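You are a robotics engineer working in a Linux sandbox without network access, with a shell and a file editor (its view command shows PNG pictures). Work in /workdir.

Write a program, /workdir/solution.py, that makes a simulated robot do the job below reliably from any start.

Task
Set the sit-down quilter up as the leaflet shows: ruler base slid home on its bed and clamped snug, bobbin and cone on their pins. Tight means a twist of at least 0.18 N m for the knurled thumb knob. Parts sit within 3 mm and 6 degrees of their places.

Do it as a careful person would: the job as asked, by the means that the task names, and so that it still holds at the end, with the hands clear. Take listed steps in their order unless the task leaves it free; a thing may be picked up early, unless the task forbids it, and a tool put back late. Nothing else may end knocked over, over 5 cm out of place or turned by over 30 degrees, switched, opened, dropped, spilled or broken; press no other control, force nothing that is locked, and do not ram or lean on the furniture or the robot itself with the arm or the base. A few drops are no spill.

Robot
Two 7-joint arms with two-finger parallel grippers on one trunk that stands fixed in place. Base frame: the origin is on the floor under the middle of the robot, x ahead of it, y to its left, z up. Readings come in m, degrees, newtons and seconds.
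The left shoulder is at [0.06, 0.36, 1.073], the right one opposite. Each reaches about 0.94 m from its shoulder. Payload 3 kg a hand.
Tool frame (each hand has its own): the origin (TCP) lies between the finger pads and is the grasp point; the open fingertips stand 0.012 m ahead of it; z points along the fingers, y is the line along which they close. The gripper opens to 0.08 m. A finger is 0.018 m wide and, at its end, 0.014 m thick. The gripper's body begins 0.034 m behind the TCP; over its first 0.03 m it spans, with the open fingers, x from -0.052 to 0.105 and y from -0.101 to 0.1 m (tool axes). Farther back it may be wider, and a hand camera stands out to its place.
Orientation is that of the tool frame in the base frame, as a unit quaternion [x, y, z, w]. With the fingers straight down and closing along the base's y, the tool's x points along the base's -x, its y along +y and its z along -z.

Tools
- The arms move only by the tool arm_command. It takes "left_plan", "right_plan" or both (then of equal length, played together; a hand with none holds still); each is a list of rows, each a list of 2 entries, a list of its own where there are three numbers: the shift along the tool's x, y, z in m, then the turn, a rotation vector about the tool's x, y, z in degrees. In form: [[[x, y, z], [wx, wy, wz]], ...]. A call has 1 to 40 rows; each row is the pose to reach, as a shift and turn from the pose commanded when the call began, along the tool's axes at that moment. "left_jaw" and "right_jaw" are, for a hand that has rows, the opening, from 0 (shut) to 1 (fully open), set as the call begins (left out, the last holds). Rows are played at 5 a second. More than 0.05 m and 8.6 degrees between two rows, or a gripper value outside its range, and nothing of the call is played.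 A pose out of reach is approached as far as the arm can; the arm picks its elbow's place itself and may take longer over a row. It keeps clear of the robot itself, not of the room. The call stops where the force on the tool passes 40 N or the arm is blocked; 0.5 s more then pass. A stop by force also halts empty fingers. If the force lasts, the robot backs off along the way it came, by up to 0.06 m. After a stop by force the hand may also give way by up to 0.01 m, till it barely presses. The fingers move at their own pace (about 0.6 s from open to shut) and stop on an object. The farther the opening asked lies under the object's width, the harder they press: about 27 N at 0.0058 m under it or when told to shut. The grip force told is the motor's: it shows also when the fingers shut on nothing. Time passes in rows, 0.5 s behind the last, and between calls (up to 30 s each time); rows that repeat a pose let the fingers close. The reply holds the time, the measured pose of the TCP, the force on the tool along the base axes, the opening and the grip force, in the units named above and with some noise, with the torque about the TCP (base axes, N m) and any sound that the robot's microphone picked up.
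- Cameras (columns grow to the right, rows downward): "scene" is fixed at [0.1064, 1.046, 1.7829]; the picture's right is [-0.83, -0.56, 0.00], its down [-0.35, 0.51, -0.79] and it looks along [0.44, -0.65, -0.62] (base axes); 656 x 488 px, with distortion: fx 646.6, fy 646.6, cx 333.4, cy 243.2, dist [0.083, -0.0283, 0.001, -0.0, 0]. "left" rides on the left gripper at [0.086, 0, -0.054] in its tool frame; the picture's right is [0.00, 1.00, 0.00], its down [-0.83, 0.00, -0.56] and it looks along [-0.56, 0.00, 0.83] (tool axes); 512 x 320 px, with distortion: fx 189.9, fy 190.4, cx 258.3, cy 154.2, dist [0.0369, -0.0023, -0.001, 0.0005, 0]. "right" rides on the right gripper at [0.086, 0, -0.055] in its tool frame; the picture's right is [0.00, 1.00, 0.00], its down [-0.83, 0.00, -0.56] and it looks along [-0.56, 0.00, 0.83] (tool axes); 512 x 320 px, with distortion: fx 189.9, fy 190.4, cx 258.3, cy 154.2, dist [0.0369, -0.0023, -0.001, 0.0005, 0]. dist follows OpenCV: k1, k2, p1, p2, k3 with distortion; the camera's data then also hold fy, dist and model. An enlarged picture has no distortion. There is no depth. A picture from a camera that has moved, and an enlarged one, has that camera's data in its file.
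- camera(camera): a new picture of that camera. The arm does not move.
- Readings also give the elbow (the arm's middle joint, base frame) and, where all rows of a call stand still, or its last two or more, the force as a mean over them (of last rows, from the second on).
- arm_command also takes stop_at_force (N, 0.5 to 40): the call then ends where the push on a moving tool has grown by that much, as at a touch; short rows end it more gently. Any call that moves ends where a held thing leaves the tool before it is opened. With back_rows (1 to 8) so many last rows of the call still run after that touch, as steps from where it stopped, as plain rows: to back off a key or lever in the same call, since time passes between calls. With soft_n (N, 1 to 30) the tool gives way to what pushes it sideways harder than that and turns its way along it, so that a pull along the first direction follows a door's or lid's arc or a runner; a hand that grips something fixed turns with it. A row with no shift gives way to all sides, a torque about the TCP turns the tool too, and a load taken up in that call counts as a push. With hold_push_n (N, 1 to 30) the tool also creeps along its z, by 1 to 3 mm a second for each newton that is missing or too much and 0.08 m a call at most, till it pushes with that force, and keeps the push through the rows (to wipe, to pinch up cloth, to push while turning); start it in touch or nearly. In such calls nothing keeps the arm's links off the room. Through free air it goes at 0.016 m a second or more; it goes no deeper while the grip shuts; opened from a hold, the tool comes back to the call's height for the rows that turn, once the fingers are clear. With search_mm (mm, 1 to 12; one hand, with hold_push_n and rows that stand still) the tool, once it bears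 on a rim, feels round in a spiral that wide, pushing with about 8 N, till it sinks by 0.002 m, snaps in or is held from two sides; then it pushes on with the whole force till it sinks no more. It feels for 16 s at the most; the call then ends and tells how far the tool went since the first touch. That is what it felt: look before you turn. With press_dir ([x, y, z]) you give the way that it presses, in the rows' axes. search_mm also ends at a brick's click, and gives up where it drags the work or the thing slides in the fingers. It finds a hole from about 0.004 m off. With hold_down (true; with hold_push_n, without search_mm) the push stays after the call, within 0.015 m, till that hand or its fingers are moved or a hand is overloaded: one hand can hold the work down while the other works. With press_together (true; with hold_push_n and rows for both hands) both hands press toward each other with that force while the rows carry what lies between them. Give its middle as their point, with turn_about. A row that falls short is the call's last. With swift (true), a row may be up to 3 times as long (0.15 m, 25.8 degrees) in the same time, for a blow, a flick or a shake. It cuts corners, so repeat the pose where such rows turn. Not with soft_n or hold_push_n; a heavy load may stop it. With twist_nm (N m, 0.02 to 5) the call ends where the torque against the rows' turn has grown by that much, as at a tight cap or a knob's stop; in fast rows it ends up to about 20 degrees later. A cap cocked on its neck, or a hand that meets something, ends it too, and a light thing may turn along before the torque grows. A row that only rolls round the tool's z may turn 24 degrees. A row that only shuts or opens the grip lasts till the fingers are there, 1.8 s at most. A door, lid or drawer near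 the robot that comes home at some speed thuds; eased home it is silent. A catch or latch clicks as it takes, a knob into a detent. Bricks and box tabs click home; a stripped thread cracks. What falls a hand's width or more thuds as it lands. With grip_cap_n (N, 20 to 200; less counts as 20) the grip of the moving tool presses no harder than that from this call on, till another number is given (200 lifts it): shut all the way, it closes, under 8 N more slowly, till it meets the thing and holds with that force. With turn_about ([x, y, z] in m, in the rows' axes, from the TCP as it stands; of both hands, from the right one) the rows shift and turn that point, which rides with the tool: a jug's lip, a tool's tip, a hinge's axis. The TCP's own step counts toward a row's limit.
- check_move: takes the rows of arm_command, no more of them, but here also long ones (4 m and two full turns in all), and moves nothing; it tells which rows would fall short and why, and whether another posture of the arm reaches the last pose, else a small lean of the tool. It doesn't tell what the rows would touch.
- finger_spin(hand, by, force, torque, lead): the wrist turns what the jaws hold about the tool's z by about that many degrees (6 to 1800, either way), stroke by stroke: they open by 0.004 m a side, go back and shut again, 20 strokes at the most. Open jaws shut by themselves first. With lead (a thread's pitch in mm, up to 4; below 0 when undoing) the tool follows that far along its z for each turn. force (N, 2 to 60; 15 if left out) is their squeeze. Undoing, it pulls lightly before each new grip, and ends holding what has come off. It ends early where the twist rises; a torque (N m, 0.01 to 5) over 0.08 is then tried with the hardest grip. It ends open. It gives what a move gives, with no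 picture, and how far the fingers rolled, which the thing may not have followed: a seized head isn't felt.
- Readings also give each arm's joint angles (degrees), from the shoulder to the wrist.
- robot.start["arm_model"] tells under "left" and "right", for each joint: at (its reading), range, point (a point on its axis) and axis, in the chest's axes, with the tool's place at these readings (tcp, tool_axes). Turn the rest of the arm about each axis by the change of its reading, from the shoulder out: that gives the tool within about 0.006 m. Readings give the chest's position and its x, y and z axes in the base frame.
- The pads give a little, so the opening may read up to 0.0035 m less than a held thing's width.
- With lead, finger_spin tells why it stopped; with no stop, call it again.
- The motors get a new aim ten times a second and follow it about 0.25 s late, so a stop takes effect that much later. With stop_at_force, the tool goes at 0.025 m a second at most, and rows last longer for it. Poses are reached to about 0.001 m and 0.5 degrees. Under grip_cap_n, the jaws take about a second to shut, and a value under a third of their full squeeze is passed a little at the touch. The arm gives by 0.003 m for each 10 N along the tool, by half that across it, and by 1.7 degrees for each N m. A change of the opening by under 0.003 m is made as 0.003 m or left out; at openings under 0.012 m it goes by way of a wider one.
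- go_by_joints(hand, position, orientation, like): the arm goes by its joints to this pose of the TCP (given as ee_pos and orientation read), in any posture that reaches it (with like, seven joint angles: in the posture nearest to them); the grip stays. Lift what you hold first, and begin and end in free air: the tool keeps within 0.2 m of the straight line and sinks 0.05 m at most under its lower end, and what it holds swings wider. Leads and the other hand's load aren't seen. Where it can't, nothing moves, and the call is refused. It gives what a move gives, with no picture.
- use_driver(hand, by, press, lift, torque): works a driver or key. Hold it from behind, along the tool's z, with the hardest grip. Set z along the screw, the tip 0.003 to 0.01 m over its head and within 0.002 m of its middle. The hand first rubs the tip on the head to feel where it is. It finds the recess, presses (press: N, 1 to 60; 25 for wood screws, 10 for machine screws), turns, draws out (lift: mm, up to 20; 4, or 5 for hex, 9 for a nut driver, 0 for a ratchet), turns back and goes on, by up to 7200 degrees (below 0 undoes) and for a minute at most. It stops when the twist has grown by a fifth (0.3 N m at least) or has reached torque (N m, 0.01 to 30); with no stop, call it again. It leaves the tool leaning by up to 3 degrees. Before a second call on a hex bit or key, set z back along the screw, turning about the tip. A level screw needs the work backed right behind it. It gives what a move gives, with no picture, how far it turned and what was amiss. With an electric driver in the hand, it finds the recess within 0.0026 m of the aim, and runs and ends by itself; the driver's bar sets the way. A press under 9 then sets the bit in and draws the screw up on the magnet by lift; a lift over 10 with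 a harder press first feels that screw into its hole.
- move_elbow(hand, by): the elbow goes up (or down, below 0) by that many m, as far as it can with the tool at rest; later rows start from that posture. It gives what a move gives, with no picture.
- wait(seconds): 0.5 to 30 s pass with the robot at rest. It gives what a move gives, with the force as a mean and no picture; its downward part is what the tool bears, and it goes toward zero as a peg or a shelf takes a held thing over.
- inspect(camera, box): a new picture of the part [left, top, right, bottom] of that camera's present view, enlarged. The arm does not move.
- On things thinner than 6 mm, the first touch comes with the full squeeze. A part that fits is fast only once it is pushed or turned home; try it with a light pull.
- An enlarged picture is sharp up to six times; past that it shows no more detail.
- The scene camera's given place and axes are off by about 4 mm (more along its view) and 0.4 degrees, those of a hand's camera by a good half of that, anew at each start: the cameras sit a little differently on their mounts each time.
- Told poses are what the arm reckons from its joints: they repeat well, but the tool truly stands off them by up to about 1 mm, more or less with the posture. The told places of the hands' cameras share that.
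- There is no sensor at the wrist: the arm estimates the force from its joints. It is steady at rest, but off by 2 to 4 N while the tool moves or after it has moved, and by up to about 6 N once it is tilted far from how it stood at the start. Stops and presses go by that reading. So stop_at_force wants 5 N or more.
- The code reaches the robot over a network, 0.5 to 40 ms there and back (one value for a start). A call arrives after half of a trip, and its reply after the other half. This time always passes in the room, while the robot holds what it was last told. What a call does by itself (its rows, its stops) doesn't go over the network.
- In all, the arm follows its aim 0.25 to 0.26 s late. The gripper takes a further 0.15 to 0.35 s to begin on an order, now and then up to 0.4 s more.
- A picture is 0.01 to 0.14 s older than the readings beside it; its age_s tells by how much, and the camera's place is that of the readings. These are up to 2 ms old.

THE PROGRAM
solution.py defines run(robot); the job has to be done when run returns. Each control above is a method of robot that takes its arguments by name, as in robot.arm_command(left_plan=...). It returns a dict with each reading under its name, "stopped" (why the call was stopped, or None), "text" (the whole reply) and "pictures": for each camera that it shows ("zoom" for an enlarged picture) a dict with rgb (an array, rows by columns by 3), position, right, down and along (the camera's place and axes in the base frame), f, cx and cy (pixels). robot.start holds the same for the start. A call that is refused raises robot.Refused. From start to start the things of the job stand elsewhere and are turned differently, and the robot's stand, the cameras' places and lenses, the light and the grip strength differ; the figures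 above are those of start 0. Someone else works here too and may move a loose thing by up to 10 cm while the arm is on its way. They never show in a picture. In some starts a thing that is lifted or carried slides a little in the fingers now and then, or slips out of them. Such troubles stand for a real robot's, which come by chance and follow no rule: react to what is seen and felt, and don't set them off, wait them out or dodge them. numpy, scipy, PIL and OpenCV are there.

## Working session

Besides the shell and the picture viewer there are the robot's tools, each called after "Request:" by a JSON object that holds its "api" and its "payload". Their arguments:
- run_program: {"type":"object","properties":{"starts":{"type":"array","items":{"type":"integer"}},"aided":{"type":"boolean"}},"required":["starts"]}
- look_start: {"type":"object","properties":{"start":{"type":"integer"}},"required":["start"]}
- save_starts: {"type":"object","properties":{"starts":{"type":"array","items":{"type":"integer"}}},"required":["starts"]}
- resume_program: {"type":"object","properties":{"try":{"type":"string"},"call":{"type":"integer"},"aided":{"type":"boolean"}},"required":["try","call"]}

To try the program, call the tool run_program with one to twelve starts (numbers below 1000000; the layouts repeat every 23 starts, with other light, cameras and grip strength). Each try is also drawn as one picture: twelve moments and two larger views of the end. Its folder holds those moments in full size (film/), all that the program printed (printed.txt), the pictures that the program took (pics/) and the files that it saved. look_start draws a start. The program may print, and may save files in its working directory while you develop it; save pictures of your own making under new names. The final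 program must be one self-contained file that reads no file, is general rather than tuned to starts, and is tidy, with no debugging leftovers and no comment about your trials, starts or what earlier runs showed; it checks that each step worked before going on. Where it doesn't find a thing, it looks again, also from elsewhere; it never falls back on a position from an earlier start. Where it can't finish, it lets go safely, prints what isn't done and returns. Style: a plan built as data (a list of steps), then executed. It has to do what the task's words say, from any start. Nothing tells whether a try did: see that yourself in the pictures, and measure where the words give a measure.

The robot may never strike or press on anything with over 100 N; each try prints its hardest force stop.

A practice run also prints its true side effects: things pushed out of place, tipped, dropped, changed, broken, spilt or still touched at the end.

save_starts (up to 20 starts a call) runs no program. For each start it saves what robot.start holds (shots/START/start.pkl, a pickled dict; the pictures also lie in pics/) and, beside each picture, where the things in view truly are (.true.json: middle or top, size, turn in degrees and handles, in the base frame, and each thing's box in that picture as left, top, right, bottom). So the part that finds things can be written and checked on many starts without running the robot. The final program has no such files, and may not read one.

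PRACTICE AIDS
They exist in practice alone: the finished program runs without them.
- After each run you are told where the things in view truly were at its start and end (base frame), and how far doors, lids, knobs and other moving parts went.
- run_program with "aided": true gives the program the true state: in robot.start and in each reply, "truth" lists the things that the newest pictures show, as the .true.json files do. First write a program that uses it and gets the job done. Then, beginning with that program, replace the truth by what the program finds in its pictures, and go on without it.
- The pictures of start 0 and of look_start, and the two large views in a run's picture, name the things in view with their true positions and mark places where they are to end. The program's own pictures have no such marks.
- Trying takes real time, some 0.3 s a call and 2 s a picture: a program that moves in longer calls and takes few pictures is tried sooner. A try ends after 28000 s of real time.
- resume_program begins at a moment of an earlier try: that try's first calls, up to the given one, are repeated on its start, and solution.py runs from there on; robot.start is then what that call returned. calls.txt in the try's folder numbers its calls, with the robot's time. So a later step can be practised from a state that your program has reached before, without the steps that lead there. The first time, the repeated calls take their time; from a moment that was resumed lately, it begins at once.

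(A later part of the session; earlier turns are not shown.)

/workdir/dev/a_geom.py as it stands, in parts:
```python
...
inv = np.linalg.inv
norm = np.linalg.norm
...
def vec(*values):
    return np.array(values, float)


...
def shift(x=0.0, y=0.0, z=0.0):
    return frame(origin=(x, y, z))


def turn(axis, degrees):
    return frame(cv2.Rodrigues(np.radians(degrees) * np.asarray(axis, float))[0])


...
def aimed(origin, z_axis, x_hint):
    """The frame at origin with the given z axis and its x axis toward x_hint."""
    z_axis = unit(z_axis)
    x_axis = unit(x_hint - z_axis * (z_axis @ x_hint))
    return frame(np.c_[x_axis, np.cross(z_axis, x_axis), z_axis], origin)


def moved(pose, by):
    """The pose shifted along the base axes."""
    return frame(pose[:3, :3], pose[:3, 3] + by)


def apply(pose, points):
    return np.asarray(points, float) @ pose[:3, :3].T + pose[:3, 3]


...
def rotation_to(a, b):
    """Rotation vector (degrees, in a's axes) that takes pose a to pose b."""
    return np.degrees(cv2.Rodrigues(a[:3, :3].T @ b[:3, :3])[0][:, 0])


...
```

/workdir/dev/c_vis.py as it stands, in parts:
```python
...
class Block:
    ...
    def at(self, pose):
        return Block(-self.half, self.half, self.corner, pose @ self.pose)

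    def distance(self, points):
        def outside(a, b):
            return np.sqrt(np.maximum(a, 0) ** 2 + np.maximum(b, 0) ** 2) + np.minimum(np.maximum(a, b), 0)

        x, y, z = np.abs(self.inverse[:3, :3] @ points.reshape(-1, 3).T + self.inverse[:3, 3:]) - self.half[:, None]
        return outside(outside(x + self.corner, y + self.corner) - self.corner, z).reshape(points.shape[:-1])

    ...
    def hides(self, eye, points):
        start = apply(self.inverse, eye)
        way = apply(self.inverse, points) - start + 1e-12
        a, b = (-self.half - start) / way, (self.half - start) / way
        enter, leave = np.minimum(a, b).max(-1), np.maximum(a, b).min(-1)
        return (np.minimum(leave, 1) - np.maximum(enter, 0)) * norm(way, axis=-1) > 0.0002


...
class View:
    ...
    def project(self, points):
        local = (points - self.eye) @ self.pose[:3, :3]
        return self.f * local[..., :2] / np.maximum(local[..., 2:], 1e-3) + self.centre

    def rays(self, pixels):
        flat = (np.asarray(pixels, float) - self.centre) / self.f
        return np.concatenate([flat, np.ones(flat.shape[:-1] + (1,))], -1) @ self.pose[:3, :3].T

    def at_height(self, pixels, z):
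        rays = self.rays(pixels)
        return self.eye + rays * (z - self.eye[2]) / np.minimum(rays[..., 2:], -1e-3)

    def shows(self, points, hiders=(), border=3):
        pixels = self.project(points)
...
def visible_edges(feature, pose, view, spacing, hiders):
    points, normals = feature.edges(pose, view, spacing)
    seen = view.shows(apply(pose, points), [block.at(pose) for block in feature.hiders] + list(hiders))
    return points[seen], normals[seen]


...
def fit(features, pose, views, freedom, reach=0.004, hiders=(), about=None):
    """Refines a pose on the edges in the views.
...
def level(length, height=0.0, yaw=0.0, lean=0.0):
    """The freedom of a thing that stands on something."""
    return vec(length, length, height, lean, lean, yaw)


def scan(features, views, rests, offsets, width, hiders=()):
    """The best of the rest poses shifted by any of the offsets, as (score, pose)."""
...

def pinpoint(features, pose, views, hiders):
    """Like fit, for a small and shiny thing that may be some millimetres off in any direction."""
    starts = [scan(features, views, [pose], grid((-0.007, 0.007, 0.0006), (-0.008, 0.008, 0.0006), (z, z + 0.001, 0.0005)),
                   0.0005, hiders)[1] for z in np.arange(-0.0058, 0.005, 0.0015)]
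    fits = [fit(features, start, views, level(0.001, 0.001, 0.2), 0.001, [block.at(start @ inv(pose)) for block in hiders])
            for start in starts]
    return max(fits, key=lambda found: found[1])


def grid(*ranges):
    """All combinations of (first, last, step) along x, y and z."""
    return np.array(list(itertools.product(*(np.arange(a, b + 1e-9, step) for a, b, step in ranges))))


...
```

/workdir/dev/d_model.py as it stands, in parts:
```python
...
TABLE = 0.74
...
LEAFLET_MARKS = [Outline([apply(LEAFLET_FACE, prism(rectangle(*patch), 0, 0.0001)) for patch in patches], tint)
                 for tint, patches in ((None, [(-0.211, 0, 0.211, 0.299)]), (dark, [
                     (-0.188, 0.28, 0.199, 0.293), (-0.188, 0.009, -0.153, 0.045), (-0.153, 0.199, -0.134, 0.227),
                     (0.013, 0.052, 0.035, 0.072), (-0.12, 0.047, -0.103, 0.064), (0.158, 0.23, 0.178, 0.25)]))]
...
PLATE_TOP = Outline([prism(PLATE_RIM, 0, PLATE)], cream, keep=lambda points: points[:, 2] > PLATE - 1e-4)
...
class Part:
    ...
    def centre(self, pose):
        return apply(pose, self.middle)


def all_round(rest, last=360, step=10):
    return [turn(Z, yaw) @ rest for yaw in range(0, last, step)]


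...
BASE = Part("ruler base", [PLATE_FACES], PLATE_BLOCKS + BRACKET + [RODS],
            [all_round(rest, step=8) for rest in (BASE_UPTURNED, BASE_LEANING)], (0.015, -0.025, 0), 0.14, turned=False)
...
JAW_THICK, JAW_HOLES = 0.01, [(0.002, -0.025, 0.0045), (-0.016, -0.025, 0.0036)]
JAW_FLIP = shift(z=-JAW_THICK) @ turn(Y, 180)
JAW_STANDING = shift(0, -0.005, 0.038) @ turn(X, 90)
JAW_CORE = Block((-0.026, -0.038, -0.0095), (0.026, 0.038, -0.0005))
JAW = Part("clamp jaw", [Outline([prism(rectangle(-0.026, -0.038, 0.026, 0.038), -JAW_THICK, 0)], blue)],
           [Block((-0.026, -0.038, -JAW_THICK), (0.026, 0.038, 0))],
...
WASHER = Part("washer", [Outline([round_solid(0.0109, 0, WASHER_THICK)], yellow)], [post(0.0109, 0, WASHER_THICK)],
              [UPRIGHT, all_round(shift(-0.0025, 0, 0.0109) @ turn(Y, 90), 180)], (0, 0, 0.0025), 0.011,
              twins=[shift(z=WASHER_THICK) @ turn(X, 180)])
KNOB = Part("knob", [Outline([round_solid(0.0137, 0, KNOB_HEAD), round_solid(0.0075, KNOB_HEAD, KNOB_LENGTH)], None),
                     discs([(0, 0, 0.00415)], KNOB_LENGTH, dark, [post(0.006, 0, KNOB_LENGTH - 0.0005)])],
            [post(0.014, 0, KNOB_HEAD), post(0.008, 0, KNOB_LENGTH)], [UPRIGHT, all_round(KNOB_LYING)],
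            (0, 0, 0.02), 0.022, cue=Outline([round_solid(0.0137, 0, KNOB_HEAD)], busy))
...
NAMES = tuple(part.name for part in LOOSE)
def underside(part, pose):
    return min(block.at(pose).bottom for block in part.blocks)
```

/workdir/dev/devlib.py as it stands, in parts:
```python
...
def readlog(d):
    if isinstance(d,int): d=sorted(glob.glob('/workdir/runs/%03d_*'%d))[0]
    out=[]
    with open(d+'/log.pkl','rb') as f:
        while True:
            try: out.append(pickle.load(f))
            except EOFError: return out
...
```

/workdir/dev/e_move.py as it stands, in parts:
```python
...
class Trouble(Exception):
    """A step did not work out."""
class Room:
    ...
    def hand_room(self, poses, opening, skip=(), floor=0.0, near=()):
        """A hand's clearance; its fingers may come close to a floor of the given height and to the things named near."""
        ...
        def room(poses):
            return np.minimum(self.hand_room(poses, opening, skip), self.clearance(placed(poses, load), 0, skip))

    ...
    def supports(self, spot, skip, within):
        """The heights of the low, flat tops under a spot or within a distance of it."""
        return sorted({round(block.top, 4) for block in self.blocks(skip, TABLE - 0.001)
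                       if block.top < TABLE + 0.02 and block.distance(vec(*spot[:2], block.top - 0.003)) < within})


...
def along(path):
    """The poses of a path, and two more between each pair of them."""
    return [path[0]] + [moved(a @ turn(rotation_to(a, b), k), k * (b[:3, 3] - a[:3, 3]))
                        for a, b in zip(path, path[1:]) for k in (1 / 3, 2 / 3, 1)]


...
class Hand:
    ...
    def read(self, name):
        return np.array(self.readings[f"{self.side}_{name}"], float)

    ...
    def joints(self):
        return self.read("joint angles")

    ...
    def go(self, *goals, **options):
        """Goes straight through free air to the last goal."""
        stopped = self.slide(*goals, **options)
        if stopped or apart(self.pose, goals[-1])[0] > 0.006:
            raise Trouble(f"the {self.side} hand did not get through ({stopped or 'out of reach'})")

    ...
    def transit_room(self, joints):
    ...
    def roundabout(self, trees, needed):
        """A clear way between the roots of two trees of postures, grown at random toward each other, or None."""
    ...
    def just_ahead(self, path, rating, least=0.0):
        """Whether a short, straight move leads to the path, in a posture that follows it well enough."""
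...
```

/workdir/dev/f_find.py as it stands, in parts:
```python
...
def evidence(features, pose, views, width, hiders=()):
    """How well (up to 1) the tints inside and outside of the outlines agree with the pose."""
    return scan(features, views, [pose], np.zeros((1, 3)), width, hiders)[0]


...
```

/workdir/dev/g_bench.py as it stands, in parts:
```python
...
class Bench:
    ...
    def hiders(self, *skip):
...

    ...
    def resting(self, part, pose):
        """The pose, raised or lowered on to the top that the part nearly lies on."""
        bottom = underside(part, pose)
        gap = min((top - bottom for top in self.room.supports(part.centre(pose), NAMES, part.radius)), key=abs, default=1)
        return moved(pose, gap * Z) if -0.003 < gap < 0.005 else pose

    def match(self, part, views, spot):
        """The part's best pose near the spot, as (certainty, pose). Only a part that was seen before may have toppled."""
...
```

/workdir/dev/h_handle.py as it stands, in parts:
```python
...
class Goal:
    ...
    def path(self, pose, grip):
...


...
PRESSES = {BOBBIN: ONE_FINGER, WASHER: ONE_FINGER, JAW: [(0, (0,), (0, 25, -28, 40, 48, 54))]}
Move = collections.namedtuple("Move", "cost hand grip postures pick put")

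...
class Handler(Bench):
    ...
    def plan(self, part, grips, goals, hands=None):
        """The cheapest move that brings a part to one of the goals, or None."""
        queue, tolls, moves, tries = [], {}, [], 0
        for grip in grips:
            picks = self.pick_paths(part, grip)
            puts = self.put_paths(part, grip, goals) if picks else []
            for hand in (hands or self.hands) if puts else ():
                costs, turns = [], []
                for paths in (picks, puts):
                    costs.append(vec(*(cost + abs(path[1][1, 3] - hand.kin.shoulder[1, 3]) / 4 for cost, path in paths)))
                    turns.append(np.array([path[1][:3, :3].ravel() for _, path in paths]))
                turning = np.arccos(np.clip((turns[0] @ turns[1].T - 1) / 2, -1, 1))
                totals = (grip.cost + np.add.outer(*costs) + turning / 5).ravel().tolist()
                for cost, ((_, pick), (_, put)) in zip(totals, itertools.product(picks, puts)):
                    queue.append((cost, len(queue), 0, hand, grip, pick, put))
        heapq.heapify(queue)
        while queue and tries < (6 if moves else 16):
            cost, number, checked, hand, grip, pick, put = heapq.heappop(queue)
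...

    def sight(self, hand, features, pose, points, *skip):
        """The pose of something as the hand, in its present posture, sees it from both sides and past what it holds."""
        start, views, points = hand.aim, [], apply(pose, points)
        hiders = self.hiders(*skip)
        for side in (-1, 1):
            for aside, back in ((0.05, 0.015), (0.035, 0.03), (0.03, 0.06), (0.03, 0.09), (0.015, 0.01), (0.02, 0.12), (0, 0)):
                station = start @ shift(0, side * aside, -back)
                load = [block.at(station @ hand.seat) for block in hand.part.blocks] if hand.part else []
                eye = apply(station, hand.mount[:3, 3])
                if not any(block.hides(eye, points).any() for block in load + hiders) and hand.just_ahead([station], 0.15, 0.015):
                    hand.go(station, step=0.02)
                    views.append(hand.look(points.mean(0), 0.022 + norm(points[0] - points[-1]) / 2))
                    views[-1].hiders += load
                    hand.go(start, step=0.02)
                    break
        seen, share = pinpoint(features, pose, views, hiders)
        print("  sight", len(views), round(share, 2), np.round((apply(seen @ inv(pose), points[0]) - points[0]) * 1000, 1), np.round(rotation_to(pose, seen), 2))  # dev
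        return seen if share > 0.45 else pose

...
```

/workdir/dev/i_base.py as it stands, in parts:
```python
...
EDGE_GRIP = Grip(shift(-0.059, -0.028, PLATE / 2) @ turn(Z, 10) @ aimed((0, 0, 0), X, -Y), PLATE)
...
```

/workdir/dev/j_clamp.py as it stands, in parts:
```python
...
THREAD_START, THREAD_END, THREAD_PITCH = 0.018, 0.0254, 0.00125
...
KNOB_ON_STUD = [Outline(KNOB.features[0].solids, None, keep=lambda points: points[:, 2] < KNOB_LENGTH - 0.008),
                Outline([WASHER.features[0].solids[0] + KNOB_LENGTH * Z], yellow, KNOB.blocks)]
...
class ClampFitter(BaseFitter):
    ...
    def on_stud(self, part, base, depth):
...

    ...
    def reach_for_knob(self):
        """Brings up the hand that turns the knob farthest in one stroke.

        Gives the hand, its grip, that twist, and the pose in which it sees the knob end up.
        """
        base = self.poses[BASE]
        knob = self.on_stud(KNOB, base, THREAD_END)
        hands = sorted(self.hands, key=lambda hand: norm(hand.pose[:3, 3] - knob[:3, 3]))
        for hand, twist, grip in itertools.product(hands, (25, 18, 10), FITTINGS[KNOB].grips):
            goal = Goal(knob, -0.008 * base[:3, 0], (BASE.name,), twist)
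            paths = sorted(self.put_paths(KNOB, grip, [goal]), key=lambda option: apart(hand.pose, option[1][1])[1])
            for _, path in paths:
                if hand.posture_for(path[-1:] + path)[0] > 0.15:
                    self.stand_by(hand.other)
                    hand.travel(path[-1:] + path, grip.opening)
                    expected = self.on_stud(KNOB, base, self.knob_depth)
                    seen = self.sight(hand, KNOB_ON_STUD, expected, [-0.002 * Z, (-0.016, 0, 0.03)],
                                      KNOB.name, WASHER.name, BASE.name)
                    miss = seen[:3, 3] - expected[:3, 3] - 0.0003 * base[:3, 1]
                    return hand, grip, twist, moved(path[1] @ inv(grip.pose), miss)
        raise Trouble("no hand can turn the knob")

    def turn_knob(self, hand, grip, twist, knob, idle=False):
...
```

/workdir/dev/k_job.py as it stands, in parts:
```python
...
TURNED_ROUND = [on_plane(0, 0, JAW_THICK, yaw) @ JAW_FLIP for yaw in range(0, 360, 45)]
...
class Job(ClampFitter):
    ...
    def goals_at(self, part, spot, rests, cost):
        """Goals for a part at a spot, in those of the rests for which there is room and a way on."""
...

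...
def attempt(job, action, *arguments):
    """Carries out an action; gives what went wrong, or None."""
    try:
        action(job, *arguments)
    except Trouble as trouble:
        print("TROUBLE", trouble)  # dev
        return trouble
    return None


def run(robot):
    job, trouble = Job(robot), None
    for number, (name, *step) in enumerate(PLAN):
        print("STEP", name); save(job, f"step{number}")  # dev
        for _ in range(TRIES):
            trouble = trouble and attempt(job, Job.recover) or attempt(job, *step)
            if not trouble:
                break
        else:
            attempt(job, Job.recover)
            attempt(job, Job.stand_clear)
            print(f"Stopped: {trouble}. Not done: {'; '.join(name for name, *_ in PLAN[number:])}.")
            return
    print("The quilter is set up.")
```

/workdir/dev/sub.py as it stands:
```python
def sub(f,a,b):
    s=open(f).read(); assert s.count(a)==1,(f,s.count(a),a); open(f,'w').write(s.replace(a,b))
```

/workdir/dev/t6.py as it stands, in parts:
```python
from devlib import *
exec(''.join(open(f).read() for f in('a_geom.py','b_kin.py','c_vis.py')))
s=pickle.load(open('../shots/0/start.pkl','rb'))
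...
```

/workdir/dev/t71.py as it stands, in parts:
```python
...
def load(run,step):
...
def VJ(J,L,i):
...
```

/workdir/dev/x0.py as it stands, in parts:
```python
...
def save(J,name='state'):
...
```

```bash
cd /workdir/dev; cat > e1.py <<'E'
from sub import *
sub('c_vis.py','''def pinpoint(features, pose, views, hiders):
    """Like fit, for a small and shiny thing that may be some millimetres off in any direction."""
    starts = [scan(features, views, [pose], grid((-0.007, 0.007, 0.0006), (-0.008, 0.008, 0.0006), (z, z + 0.001, 0.0005)),
                   0.0005, hiders)[1] for z in np.arange(-0.0058, 0.005, 0.0015)]
''','''def pinpoint(features, pose, views, hiders, rise):
    """Like fit, for a small and shiny thing that may be some millimetres off, and higher or lower by rise."""
    layers = [grid((-0.007, 0.007, 0.0006), (-0.008, 0.008, 0.0006), (z, z + 0.001, 0.0005))
              for z in np.arange(-rise, rise - 0.0008, 0.0015)]
    starts = [scan(features, views, [pose], offsets, 0.0005, hiders)[1] for offsets in layers]
''')
sub('h_handle.py','def sight(self, hand, features, pose, points, *skip):','def sight(self, hand, features, pose, points, *skip, rise=0.0058):')
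sub('h_handle.py','pinpoint(features, pose, views, hiders)','pinpoint(features, pose, views, hiders, rise)')
sub('j_clamp.py','''                    expected = self.on_stud(KNOB, base, self.knob_depth)
                    seen = self.sight(hand, KNOB_ON_STUD, expected, [-0.002 * Z, (-0.016, 0, 0.03)],
                                      KNOB.name, WASHER.name, BASE.name)
                    miss = seen[:3, 3] - expected[:3, 3] - 0.0003 * base[:3, 1]
                    return hand, grip, twist, moved(path[1] @ inv(grip.pose), miss)
        raise Trouble("no hand can turn the knob")
''','''                    return hand, grip, twist, moved(path[1] @ inv(grip.pose), self.sight_knob(hand))
        raise Trouble("no hand can turn the knob")

    def sight_knob(self, hand):
        """Tells how far off its place a hand sees the knob; one that stands well out has that much farther to go."""
        base = self.poses[BASE]
        expected = self.on_stud(KNOB, base, self.knob_depth)
        seen = self.sight(hand, KNOB_ON_STUD, expected, [-0.002 * Z, (-0.016, 0, 0.03)], KNOB.name, WASHER.name, BASE.name,
                          rise=0.0013)
        miss = seen[:3, 3] - expected[:3, 3] - 0.0003 * base[:3, 1]
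        behind = max(-miss @ base[:3, 0] - 0.002, 0)
        self.knob_depth -= behind
        return miss + behind * base[:3, 0]
''')
E
python3 e1.py; cat > t129.py <<'E'
exec(open('t71.py').read())
import re
ims=[]
for run in ('066_start109','066_start104','066_start107','066_start100'):
    L=D.readlog('/workdir/runs/'+run); J=load(run,7); txt=open('/workdir/runs/'+run+'/trace.txt').read().split('STEP tighten')[1].split('\n')
    for j,i in enumerate([i for i,l in enumerate(txt) if l.startswith('  sight')][:2 if '109' in run else 1]):
        n=max(int(m.group(1)) for l in txt[:i] for m in [re.match(r'\[(\d+)\]',l)] if m)
        vs=[VJ(J,L,k) for k in range(n-6,n+1) if L[k][0]=='inspect'][-2:]
        e=J.on_stud(KNOB,J.poses[BASE],THREAD_END if j else THREAD_START); hid=J.hiders(KNOB.name,WASHER.name,BASE.name)
        s,sh=pinpoint(KNOB_ON_STUD,e,vs,hid,0.0013); print(run,txt[i][:32],'->',round(sh,2),((s-e)[:3,3]*1000).round(1))
        if '109' in run:
            for v in vs:
                im=v.rgb.astype(np.uint8).copy()
                for f in KNOB_ON_STUD:
                    for u in v.project(apply(s,visible_edges(f,s,v,5,hid)[0])): cv2.circle(im,tuple(np.round(u).astype(int)),1,(255,0,0),-1)
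                ims.append(im)
D.show(ims,2,'a')
E
python3 t129.py
```

```text
066_start109   sight 2 0.53 [-2.7 -0.  -4.1]  -> 0.48 [-2.5  0.9  0.3]
066_start109   sight 2 0.46 [-7.1  0.3 -3.9]  -> 0.44 [-7.1  1.3 -1.3]
066_start104   sight 2 0.57 [-2.2 -1.7 -2.8]  -> 0.53 [-1.8 -0.7  0.6]
066_start107   sight 2 0.56 [-0.2 -0.4 -2.3]  -> 0.52 [-1.2 -0.5  0.6]
066_start100   sight 2 0.67 [ 0.1  1.6 -1.5]  -> 0.61 [-0.5  1.6 -0. ]
```

View /workdir/pics/a.png

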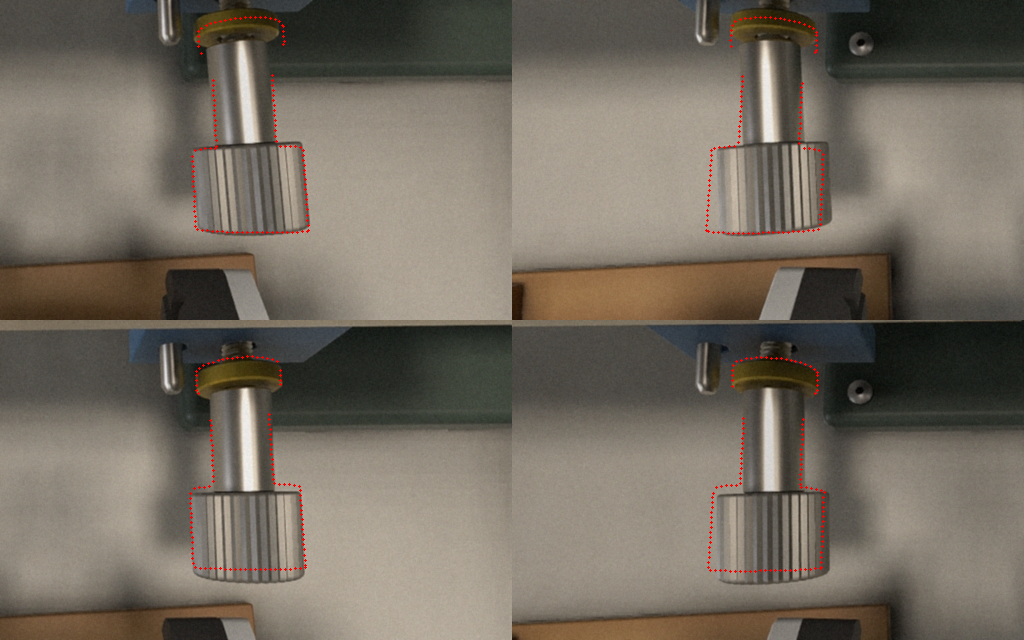

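```bash
cd /workdir/dev; grep -B3 "passed its limit" ../runs/066_start104/trace.txt | sed 's/ q\[[^]]*\]//' | cut -c1-140 | head -5; cat a_geom.py | head -30; cat > fin.py <<'E'
import glob,re,ast,collections
src=''.join(open(f).read() for f in sorted(glob.glob('/workdir/dev/[a-k]_*.py')))
lines=[l for l in src.split('\n') if not l.endswith('# dev')]
out='\n'.join(lines); open('/workdir/dev/final.txt','w').write(out)
tree=ast.parse(out); words=collections.Counter(re.findall(r'[A-Za-z_]\w*',out))
defs=[n.name for n in ast.walk(tree) if isinstance(n,(ast.FunctionDef,ast.ClassDef))]+[n.id for n in ast.walk(tree) if isinstance(n,ast.Name) and isinstance(n.ctx,ast.Store)]+[n.attr for n in ast.walk(tree) if isinstance(n,ast.Attribute) and isinstance(n.ctx,ast.Store)]
print('unused',[d for d in set(defs) if words[d]==1])
for f in ast.walk(tree):
    if isinstance(f,ast.FunctionDef):
        st={n.id for n in ast.walk(f) if isinstance(n,ast.Name) and isinstance(n.ctx,ast.Store)}|{a.arg for a in f.args.args}
        ld={n.id for n in ast.walk(f) if isinstance(n,ast.Name) and isinstance(n.ctx,ast.Load)}
        if st-ld-{'_','self'}: print(f.name,st-ld-{'_','self'})
print(len(lines),'lines; long:',sum(len(l)>120 for l in lines),max(map(len,lines)))
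print([l.strip()[:70] for l in lines if 'print(' in l or 'open(' in l or 'save(' in l])
E
python3 fin.py; awk 'length>120 {print FILENAME":"FNR": "$0}' [a-k]_*.py | grep -v "# dev"
```

```text
  hold clamp jaw 0.95 [-0.  -0.1  0.1] [0.  0.1 0. ] 0.99 [-0.5 -0.2  0.4] [ 0.1 -0.1  0. ]
[72] arm l4 t119 [0.5909,0.0586,0.76] F[-0.16,-0.29,-0.21] M[-0.07,0.02,0.28] g0.0515/42.2 {'stop_at_force': 18} 
[73] arm l9 t121 [0.5909,0.0587,0.7527] F[-0.16,-0.78,1.38] M[0.17,0.08,0.16] g0.0515/41.7 {'stop_at_force': 8} 
[74] arm l6 t122 [0.5909,0.0592,0.7527] F[-0.92,-0.08,4.27] M[0.12,0.21,0.09] g0.0634/0.0 {'left_jaw': 0.794} STOP stopped in row 1 (left ha
       ['stopped in row 1 (left hand): the force on the tool passed its limit at 40 N (the readings are from after the stop); the commanded 
"""Set up the sit-down quilter: ruler base, clamp jaw, washer, knob, bobbin, cone."""
import collections
import functools
import heapq
import itertools
import operator

import cv2
import numpy as np
from scipy import ndimage
from scipy.spatial.transform import Rotation

# ---------------------------------------------------------------- geometry

X, Y, Z = np.eye(3)
inv = np.linalg.inv
norm = np.linalg.norm
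by_score = operator.itemgetter(0)


def vec(*values):
    return np.array(values, float)


def unit(v):
    v = np.asarray(v, float)
    return v / norm(v, axis=-1, keepdims=True)


def frame(rotation=np.eye(3), origin=(0, 0, 0)):
unused ['at_height', 'run', 'angle_between']
swept {'x', 'y'}
2466 lines; long: 28 132
['print(f"Stopped: {trouble}. Not done: {\'; \'.join(name for name, *_ in ', 'print("The quilter is set up.")']
c_vis.py:336:     fits = [fit(features, start, views, level(0.001, 0.001, 0.2), 0.001, [block.at(start @ inv(pose)) for block in hiders])
d_model.py:112:            [all_round(rest, 180) for rest in (shift(z=JAW_THICK), JAW_STANDING, shift(0, -0.005, 0.026) @ aimed((0, 0, 0), -Y, Z))],
e_move.py:43:         """A hand's clearance; its fingers may come close to a floor of the given height and to the things named near."""
e_move.py:48:         corners = np.array([(x, y, 0.012) for x in (-0.009, 0.009) for y in (-opening / 2 - 0.014, opening / 2 + 0.014)])
e_move.py:94:     return lambda places: np.minimum(ample, (0.85 * rooms - 0.002 + growth * norm(places[:, None] - ends, axis=-1)).min(1))
e_move.py:206:         options[f"{self.side}_plan"] = [[apply(inv(self.aim), pose[:3, 3]).tolist(), rotation_to(self.aim, pose).tolist()]
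e_move.py:302:         return all(np.all(self.transit_room(some) >= needed(some)) for some in (joints[[len(joints) // 2]], joints[::5], joints))
e_move.py:317:         for back, up in itertools.product((0 * X, -0.07 * pose[:3, 2], -0.06 * X, -0.14 * X), (0.02, 0.08, 0.15, 0.25, 0.35)):
e_move.py:331:             for (_, a), (_, b) in sorted(itertools.product(*exits), key=lambda pair: pair[0][0] ** 2 + pair[1][0] ** 2)[:150]:
e_move.py:334:             way = self.roundabout([[[end, joints] for _, joints in found] for end, found in zip((start, goal), exits)], needed)
f_find.py:93:     cube = vec(*spot[:2], TABLE) + grid((-0.03, 0.03, 0.002), (-0.03, 0.03, 0.002), (0.002, 0.05, 0.002)).reshape(31, -1, 3)
f_find.py:104:     starts = sorted((scan(part.looks, views, [rest], offsets, step, hiders) for rest in rests), key=by_score, reverse=True)
f_find.py:116:     return max([pose] + [pose @ twin for twin in part.twins], key=lambda pose: evidence(part.marks, pose, views, 0.002, hiders))
g_bench.py:96:         _, pose = scan(LEAFLET_MARKS, views, rests, grid((-0.09, 0.06, 0.006), (-0.1, 0.12, 0.006), (0, 0, 1)), 0.005, hiders)
g_bench.py:108:             return all(block.distance(apply(pose, part.corners)).min() > -0.004 for block in self.room.things["machine"])
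g_bench.py:114:         gap = min((top - bottom for top in self.room.supports(part.centre(pose), NAMES, part.radius)), key=abs, default=1)
g_bench.py:118:         """The part's best pose near the spot, as (certainty, pose). Only a part that was seen before may have toppled."""
h_handle.py:125:                     costs.append(vec(*(cost + abs(path[1][1, 3] - hand.kin.shoulder[1, 3]) / 4 for cost, path in paths)))
h_handle.py:237:         return [moved(tool, -(backs[gap < 0.003].max() + 0.002) * way) for tool, gap in zip(tools, gaps) if gap.min() < 0]
h_handle.py:240:         """The roomiest of some tool poses, listed by the opening, that a hand can take, as (hand, opening, tool pose)."""
h_handle.py:260:             if (room.min() >= min(room[0] - 0.001, 0.004) and track[-1, 0, 0] > self.room.table_front + 0.05 and not sideways
h_handle.py:280:                 if room > least and self.room.hand_room(along(along(path[:2])), opening, (), floor).min() > least - 0.002:
h_handle.py:353:             for aside, back in ((0.05, 0.015), (0.035, 0.03), (0.03, 0.06), (0.03, 0.09), (0.015, 0.01), (0.02, 0.12), (0, 0)):
h_handle.py:357:                 if not any(block.hides(eye, points).any() for block in load + hiders) and hand.just_ahead([station], 0.15, 0.015):
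i_base.py:83:         seen, base_share = fit([PLATE_TOP], base, views, freedom, 0.008, hiders, shift(*apply(base, EDGE_GRIP.pose[:3, 3])))
j_clamp.py:30:                   heights=(1.2, 0, 2.6, -0.8, -1.9), depth=THREAD_START, enough=0.012, easings=2, rise=0.0007, twist=18)}
j_clamp.py:130:         seen = self.sight(hand, KNOB_ON_STUD, expected, [-0.002 * Z, (-0.016, 0, 0.03)], KNOB.name, WASHER.name, BASE.name,
k_job.py:75:                 goals = self.goals_at(part, spot, TURNED_ROUND, functools.partial(self.cost_from, grips=grips, goals=goals))
```

```bash
cd /workdir/dev; sed -n 30,108p a_geom.py; cat > e1.py <<'E'
from sub import *
import re
sub('c_vis.py','''    fits = [fit(features, start, views, level(0.001, 0.001, 0.2), 0.001, [block.at(start @ inv(pose)) for block in hiders])
            for start in starts]
    return max(fits, key=lambda found: found[1])''','''    fits = [fit(features, start, views, level(0.001, 0.001, 0.2), 0.001,
                [block.at(start @ inv(pose)) for block in hiders]) for start in starts]
    return max(fits, key=lambda found: found[1])''')
sub('c_vis.py','''    def rays(self, pixels):
        flat = (np.asarray(pixels, float) - self.centre) / self.f
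        return np.concatenate([flat, np.ones(flat.shape[:-1] + (1,))], -1) @ self.pose[:3, :3].T

    def at_height(self, pixels, z):
        rays = self.rays(pixels)
        return self.eye + rays * (z - self.eye[2]) / np.minimum(rays[..., 2:], -1e-3)

''','')
sub('d_model.py','''           [all_round(rest, 180) for rest in (shift(z=JAW_THICK), JAW_STANDING, shift(0, -0.005, 0.026) @ aimed((0, 0, 0), -Y, Z))],''','''           [all_round(rest, 180) for rest in (shift(z=JAW_THICK), JAW_STANDING, JAW_ON_ITS_SIDE)],''')
sub('d_model.py','''JAW_STANDING = shift(0, -0.005, 0.038) @ turn(X, 90)
''','''JAW_STANDING = shift(0, -0.005, 0.038) @ turn(X, 90)
JAW_ON_ITS_SIDE = shift(0, -0.005, 0.026) @ aimed((0, 0, 0), -Y, Z)
''')
sub('e_move.py','''"""A hand's clearance; its fingers may come close to a floor of the given height and to the things named near."""''','''"""A hand's clearance; its fingers may come close to a floor of that height and to the things named near."""''')
sub('e_move.py','''        corners = np.array([(x, y, 0.012) for x in (-0.009, 0.009) for y in (-opening / 2 - 0.014, opening / 2 + 0.014)])''','''        corners = np.array([(x, side * (opening / 2 + 0.014), 0.012) for x in (-0.009, 0.009) for side in (-1, 1)])''')
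sub('e_move.py','''    return lambda places: np.minimum(ample, (0.85 * rooms - 0.002 + growth * norm(places[:, None] - ends, axis=-1)).min(1))''','''    least = 0.85 * rooms - 0.002
    return lambda places: np.minimum(ample, (least + growth * norm(places[:, None] - ends, axis=-1)).min(1))''')
sub('e_move.py','''        options[f"{self.side}_plan"] = [[apply(inv(self.aim), pose[:3, 3]).tolist(), rotation_to(self.aim, pose).tolist()]
                                        for pose in poses]''','''        options[f"{self.side}_plan"] = [
            [apply(inv(self.aim), pose[:3, 3]).tolist(), rotation_to(self.aim, pose).tolist()] for pose in poses]''')
sub('e_move.py','''        return all(np.all(self.transit_room(some) >= needed(some)) for some in (joints[[len(joints) // 2]], joints[::5], joints))''','''        coarse_to_fine = joints[[len(joints) // 2]], joints[::5], joints
        return all(np.all(self.transit_room(some) >= needed(some)) for some in coarse_to_fine)''')
sub('e_move.py','''        for back, up in itertools.product((0 * X, -0.07 * pose[:3, 2], -0.06 * X, -0.14 * X), (0.02, 0.08, 0.15, 0.25, 0.35)):''','''        backs = 0 * X, -0.07 * pose[:3, 2], -0.06 * X, -0.14 * X
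        for back, up in itertools.product(backs, (0.02, 0.08, 0.15, 0.25, 0.35)):''')
sub('e_move.py','''            for (_, a), (_, b) in sorted(itertools.product(*exits), key=lambda pair: pair[0][0] ** 2 + pair[1][0] ** 2)[:150]:''','''            pairs = sorted(itertools.product(*exits), key=lambda pair: pair[0][0] ** 2 + pair[1][0] ** 2)
            for (_, a), (_, b) in pairs[:150]:''')
sub('e_move.py','''            way = self.roundabout([[[end, joints] for _, joints in found] for end, found in zip((start, goal), exits)], needed)''','''            trees = [[[end, joints] for _, joints in found] for end, found in zip((start, goal), exits)]
            way = self.roundabout(trees, needed)''')
sub('f_find.py','''    cube = vec(*spot[:2], TABLE) + grid((-0.03, 0.03, 0.002), (-0.03, 0.03, 0.002), (0.002, 0.05, 0.002)).reshape(31, -1, 3)
''','''    span = -0.03, 0.03, 0.002
    cube = vec(*spot[:2], TABLE) + grid(span, span, (0.002, 0.05, 0.002)).reshape(31, -1, 3)
''')
sub('f_find.py','''    starts = sorted((scan(part.looks, views, [rest], offsets, step, hiders) for rest in rests), key=by_score, reverse=True)
    starts = [guess] + [start for _, start in starts if underside(part, start) > TABLE - 0.01][:8]
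''','''    scans = [scan(part.looks, views, [rest], offsets, step, hiders) for rest in rests]
    scans.sort(key=by_score, reverse=True)
    starts = [guess] + [start for _, start in scans if underside(part, start) > TABLE - 0.01][:8]
''')
sub('f_find.py','''    return max([pose] + [pose @ twin for twin in part.twins], key=lambda pose: evidence(part.marks, pose, views, 0.002, hiders))''','''    poses = [pose] + [pose @ twin for twin in part.twins]
    return max(poses, key=lambda option: evidence(part.marks, option, views, 0.002, hiders))''')
sub('g_bench.py','''        _, pose = scan(LEAFLET_MARKS, views, rests, grid((-0.09, 0.06, 0.006), (-0.1, 0.12, 0.006), (0, 0, 1)), 0.005, hiders)''','''        offsets = grid((-0.09, 0.06, 0.006), (-0.1, 0.12, 0.006), (0, 0, 1))
        _, pose = scan(LEAFLET_MARKS, views, rests, offsets, 0.005, hiders)''')
sub('g_bench.py','''            return all(block.distance(apply(pose, part.corners)).min() > -0.004 for block in self.room.things["machine"])''','''            corners = apply(pose, part.corners)
            return all(block.distance(corners).min() > -0.004 for block in self.room.things["machine"])''')
sub('g_bench.py','''        bottom = underside(part, pose)
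        gap = min((top - bottom for top in self.room.supports(part.centre(pose), NAMES, part.radius)), key=abs, default=1)''','''        bottom, tops = underside(part, pose), self.room.supports(part.centre(pose), NAMES, part.radius)
        gap = min((top - bottom for top in tops), key=abs, default=1)''')
sub('g_bench.py','''"""The part's best pose near the spot, as (certainty, pose). Only a part that was seen before may have toppled."""''','''"""The part's best pose near the spot, as (certainty, pose). Only a part seen before may have toppled."""''')
sub('h_handle.py','''                costs, turns = [], []
                for paths in (picks, puts):
                    costs.append(vec(*(cost + abs(path[1][1, 3] - hand.kin.shoulder[1, 3]) / 4 for cost, path in paths)))''','''                costs, turns, shoulder = [], [], hand.kin.shoulder[1, 3]
                for paths in (picks, puts):
                    costs.append(vec(*(cost + abs(path[1][1, 3] - shoulder) / 4 for cost, path in paths)))''')
sub('h_handle.py','''        return [moved(tool, -(backs[gap < 0.003].max() + 0.002) * way) for tool, gap in zip(tools, gaps) if gap.min() < 0]''','''        return [moved(tool, -(backs[gap < 0.003].max() + 0.002) * way)
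                for tool, gap in zip(tools, gaps) if gap.min() < 0]''')
sub('h_handle.py','''"""The roomiest of some tool poses, listed by the opening, that a hand can take, as (hand, opening, tool pose)."""''','''"""The roomiest of some tool poses, listed by the opening, that a hand can take, as (hand, opening, pose)."""''')
sub('h_handle.py','''            if (room.min() >= min(room[0] - 0.001, 0.004) and track[-1, 0, 0] > self.room.table_front + 0.05 and not sideways
''','''            on_table = track[-1, 0, 0] > self.room.table_front + 0.05
            if (room.min() >= min(room[0] - 0.001, 0.004) and on_table and not sideways
''')
sub('h_handle.py','''                if room > least and self.room.hand_room(along(along(path[:2])), opening, (), floor).min() > least - 0.002:''','''                way_in = along(along(path[:2]))
                if room > least and self.room.hand_room(way_in, opening, (), floor).min() > least - 0.002:''')
sub('h_handle.py','''            for aside, back in ((0.05, 0.015), (0.035, 0.03), (0.03, 0.06), (0.03, 0.09), (0.015, 0.01), (0.02, 0.12), (0, 0)):''','''            for aside, back in SIDESTEPS:''')
sub('h_handle.py','''Move = collections''','''# How far a hand may step aside and back to see past what it holds.
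SIDESTEPS = (0.05, 0.015), (0.035, 0.03), (0.03, 0.06), (0.03, 0.09), (0.015, 0.01), (0.02, 0.12), (0, 0)
Move = collections''')
sub('h_handle.py','''                if not any(block.hides(eye, points).any() for block in load + hiders) and hand.just_ahead([station], 0.15, 0.015):''','''                hidden = any(block.hides(eye, points).any() for block in load + hiders)
                if not hidden and hand.just_ahead([station], 0.15, 0.015):''')
sub('i_base.py','''        seen, base_share = fit([PLATE_TOP], base, views, freedom, 0.008, hiders, shift(*apply(base, EDGE_GRIP.pose[:3, 3])))''','''        pivot = shift(*apply(base, EDGE_GRIP.pose[:3, 3]))
        seen, base_share = fit([PLATE_TOP], base, views, freedom, 0.008, hiders, pivot)''')
sub('j_clamp.py','''depth=THREAD_START, enough=0.012, easings=2, rise=0.0007, twist=18)}''','''depth=THREAD_START, enough=0.012,
                  easings=2, rise=0.0007, twist=18)}''')
sub('j_clamp.py','''[-0.002 * Z, (-0.016, 0, 0.03)], KNOB.name, WASHER.name, BASE.name,
                          rise=0.0013)''','''[-0.002 * Z, (-0.016, 0, 0.03)],
                          KNOB.name, WASHER.name, BASE.name, rise=0.0013)''')
sub('k_job.py','''                goals = self.goals_at(part, spot, TURNED_ROUND, functools.partial(self.cost_from, grips=grips, goals=goals))''','''                standing_up = functools.partial(self.cost_from, grips=grips, goals=goals)
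                goals = self.goals_at(part, spot, TURNED_ROUND, standing_up)''')
sub('k_job.py','''        print("TROUBLE", trouble)  # dev
''','''        print("TROUBLE", trouble)  # dev
        print(f"  Setback: {trouble}.")
''')
sub('k_job.py','''        print("STEP", name); save(job, f"step{number}")  # dev
''','''        print("STEP", name); save(job, f"step{number}")  # dev
        print(f"Step {number + 1}: {name}.")
''')
s=open('a_geom.py').read(); s2=re.sub(r'def angle_between\(.*?\n\n\n','',s,flags=re.S); print(len(s)-len(s2)); open('a_geom.py','w').write(s2)
E
python3 e1.py; python3 fin.py; grep -n "rays\|by_score" final.txt | wc -l; grep -n "\.rays" final.txt
```

```text
def frame(rotation=np.eye(3), origin=(0, 0, 0)):
    pose = np.eye(4)
    pose[:3, :3], pose[:3, 3] = rotation, origin
    return pose


def shift(x=0.0, y=0.0, z=0.0):
    return frame(origin=(x, y, z))


def turn(axis, degrees):
    return frame(cv2.Rodrigues(np.radians(degrees) * np.asarray(axis, float))[0])


def on_plane(x, y, z, yaw=0.0):
    return shift(x, y, z) @ turn(Z, yaw)


def aimed(origin, z_axis, x_hint):
    """The frame at origin with the given z axis and its x axis toward x_hint."""
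    z_axis = unit(z_axis)
    x_axis = unit(x_hint - z_axis * (z_axis @ x_hint))
    return frame(np.c_[x_axis, np.cross(z_axis, x_axis), z_axis], origin)


def moved(pose, by):
    """The pose shifted along the base axes."""
    return frame(pose[:3, :3], pose[:3, 3] + by)


def apply(pose, points):
    return np.asarray(points, float) @ pose[:3, :3].T + pose[:3, 3]


def yaw_of(pose):
    return np.degrees(np.arctan2(pose[1, 0], pose[0, 0]))


def wrap(degrees):
    return (degrees + 180.0) % 360.0 - 180.0


def angle_between(a, b):
    return np.degrees(np.arccos(np.clip(unit(a) @ unit(b), -1, 1)))


def rotation_to(a, b):
    """Rotation vector (degrees, in a's axes) that takes pose a to pose b."""
    return np.degrees(cv2.Rodrigues(a[:3, :3].T @ b[:3, :3])[0][:, 0])


def apart(a, b):
    return norm(a[:3, 3] - b[:3, 3]), norm(rotation_to(a, b))


def between(a, b, step, degrees):
    """Poses on the straight way from a to b, without a."""
    way, spin = b[:3, 3] - a[:3, 3], rotation_to(a, b)
    count = int(max(1, np.ceil(norm(way) / step), np.ceil(norm(spin) / degrees)))
    return [moved(a @ turn(spin, i / count), way * i / count) for i in range(1, count + 1)]


def swept(a, b, points, turning, long_way):
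    """Poses through the points that turn about the vertical and lean over from a to b.

    turning tells between which shares of the way they do so.
    """
    x, y, z, w = Rotation.from_matrix(b[:3, :3] @ a[:3, :3].T).as_quat()
    yaw = wrap(2 * np.degrees(np.arctan2(z, w)))
    yaw -= 360 * np.sign(yaw) * long_way
    lean = rotation_to(a, turn(Z, -yaw) @ b)
    lengths = np.r_[0, np.cumsum(norm(np.diff(points, axis=0), axis=1) + 1e-9)]
    knots = np.array([(0, 0), (turning[0], 0), (turning[1], 1), (1, 1)])
    steps = np.diff(knots, axis=0) * (lengths[-1] / 0.05, np.hypot(yaw, norm(lean)) / 15)
    marks = np.r_[0, np.cumsum(np.ceil(steps.max(1)) + 1e-9)]
    shares = np.transpose([np.interp(np.arange(marks[-1]), marks, knot) for knot in knots.T])
    return [frame((turn(Z, k * yaw) @ a @ turn(lean, k))[:3, :3],
                  [np.interp(share * lengths[-1], lengths, axis) for axis in np.transpose(points)])
            for share, k in shares]
95
unused ['run']
swept {'y', 'x'}
2476 lines; long: 0 120
['print(f"  Setback: {trouble}.")', 'print(f"Step {number + 1}: {name}.")', 'print(f"Stopped: {trouble}. Not done: {\'; \'.join(name for name, *_ in ', 'print("The quilter is set up.")']
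8
```

```bash
cd /workdir/dev; ls; cat fin.py; cat mk.sh
```

```text
a_geom.py
b_kin.py
bak1
bak2
bak3
bak4
bak5
bak6
bak7
bak8
c103.pkl
c63.pkl
c_vis.py
d_model.py
devlib.py
e1.py
e10.py
e11.py
e12.py
e13.py
e14.py
e15.py
e16.py
e17.py
e18.py
e19.py
e2.py
e20.py
e21.py
e3.py
e30.py
e4.py
e5.py
e6.py
e7.py
e8.py
e9.py
e_move.py
f_find.py
fin.py
final.txt
g.py
g_bench.py
h_handle.py
i_base.py
j_clamp.py
k_job.py
knobs.pkl
last.sh
lib0.py
logrob.py
mk.sh
mont.py
o1.txt
o2.txt
old
pic.py
ptf.sh
rs.sh
sim.py
sub.py
survey.pkl
t1.py
t10.py
t100.py
t101.py
t102.py
t103.py
t104.py
t105.py
t106.py
t107.py
t108.py
t11.py
t12.py
t120.py
t121.py
t122.py
t123.py
t124.py
t125.py
t126.py
t127.py
t128.py
t129.py
t13.py
t14.py
t15.py
t16.py
t2.py
t20.py
t21.py
t22.py
t23.py
t24.py
t25.py
t26.py
t27.py
t28.py
t29.py
t3.py
t30.py
t31.py
t32.py
t33.py
t34.py
t35.py
t36.py
t37.py
t4.py
t40.py
t41.py
t42.py
t43.py
t44.py
t45.py
t5.py
t50.py
t51.py
t52.py
t53.py
t54.py
t55.py
t6.py
t60.py
t61.py
t62.py
t63.py
t64.py
t65.py
t66.py
t67.py
t68.py
t69.py
t7.py
t70.py
t71.py
t72.py
t73.py
t74.py
t75.py
t76.py
t77.py
t78.py
t79.py
t8.py
t80.py
t81.py
t82.py
t83.py
t84.py
t85.py
t86.py
t87.py
t88.py
t89.py
t9.py
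t90.py
t91.py
t92.py
t93.py
t94.py
t95.py
t96.py
t97.py
t98.py
t99.py
tf.py
tr.sh
x0.py
y0.py
z1.py
z10.py
z2.py
z3.py
z5.py
z6.py
z7.py
z8.py
z9.py
import glob,re,ast,collections
src=''.join(open(f).read() for f in sorted(glob.glob('/workdir/dev/[a-k]_*.py')))
lines=[l for l in src.split('\n') if not l.endswith('# dev')]
out='\n'.join(lines); open('/workdir/dev/final.txt','w').write(out)
tree=ast.parse(out); words=collections.Counter(re.findall(r'[A-Za-z_]\w*',out))
defs=[n.name for n in ast.walk(tree) if isinstance(n,(ast.FunctionDef,ast.ClassDef))]+[n.id for n in ast.walk(tree) if isinstance(n,ast.Name) and isinstance(n.ctx,ast.Store)]+[n.attr for n in ast.walk(tree) if isinstance(n,ast.Attribute) and isinstance(n.ctx,ast.Store)]
print('unused',[d for d in set(defs) if words[d]==1])
for f in ast.walk(tree):
    if isinstance(f,ast.FunctionDef):
        st={n.id for n in ast.walk(f) if isinstance(n,ast.Name) and isinstance(n.ctx,ast.Store)}|{a.arg for a in f.args.args}
        ld={n.id for n in ast.walk(f) if isinstance(n,ast.Name) and isinstance(n.ctx,ast.Load)}
        if st-ld-{'_','self'}: print(f.name,st-ld-{'_','self'})
print(len(lines),'lines; long:',sum(len(l)>120 for l in lines),max(map(len,lines)))
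print([l.strip()[:70] for l in lines if 'print(' in l or 'open(' in l or 'save(' in l])
#!/bin/bash
cd /workdir/dev; cat [a-z]_*.py "$@" logrob.py > ../solution.py; python3 -m py_compile ../solution.py
```

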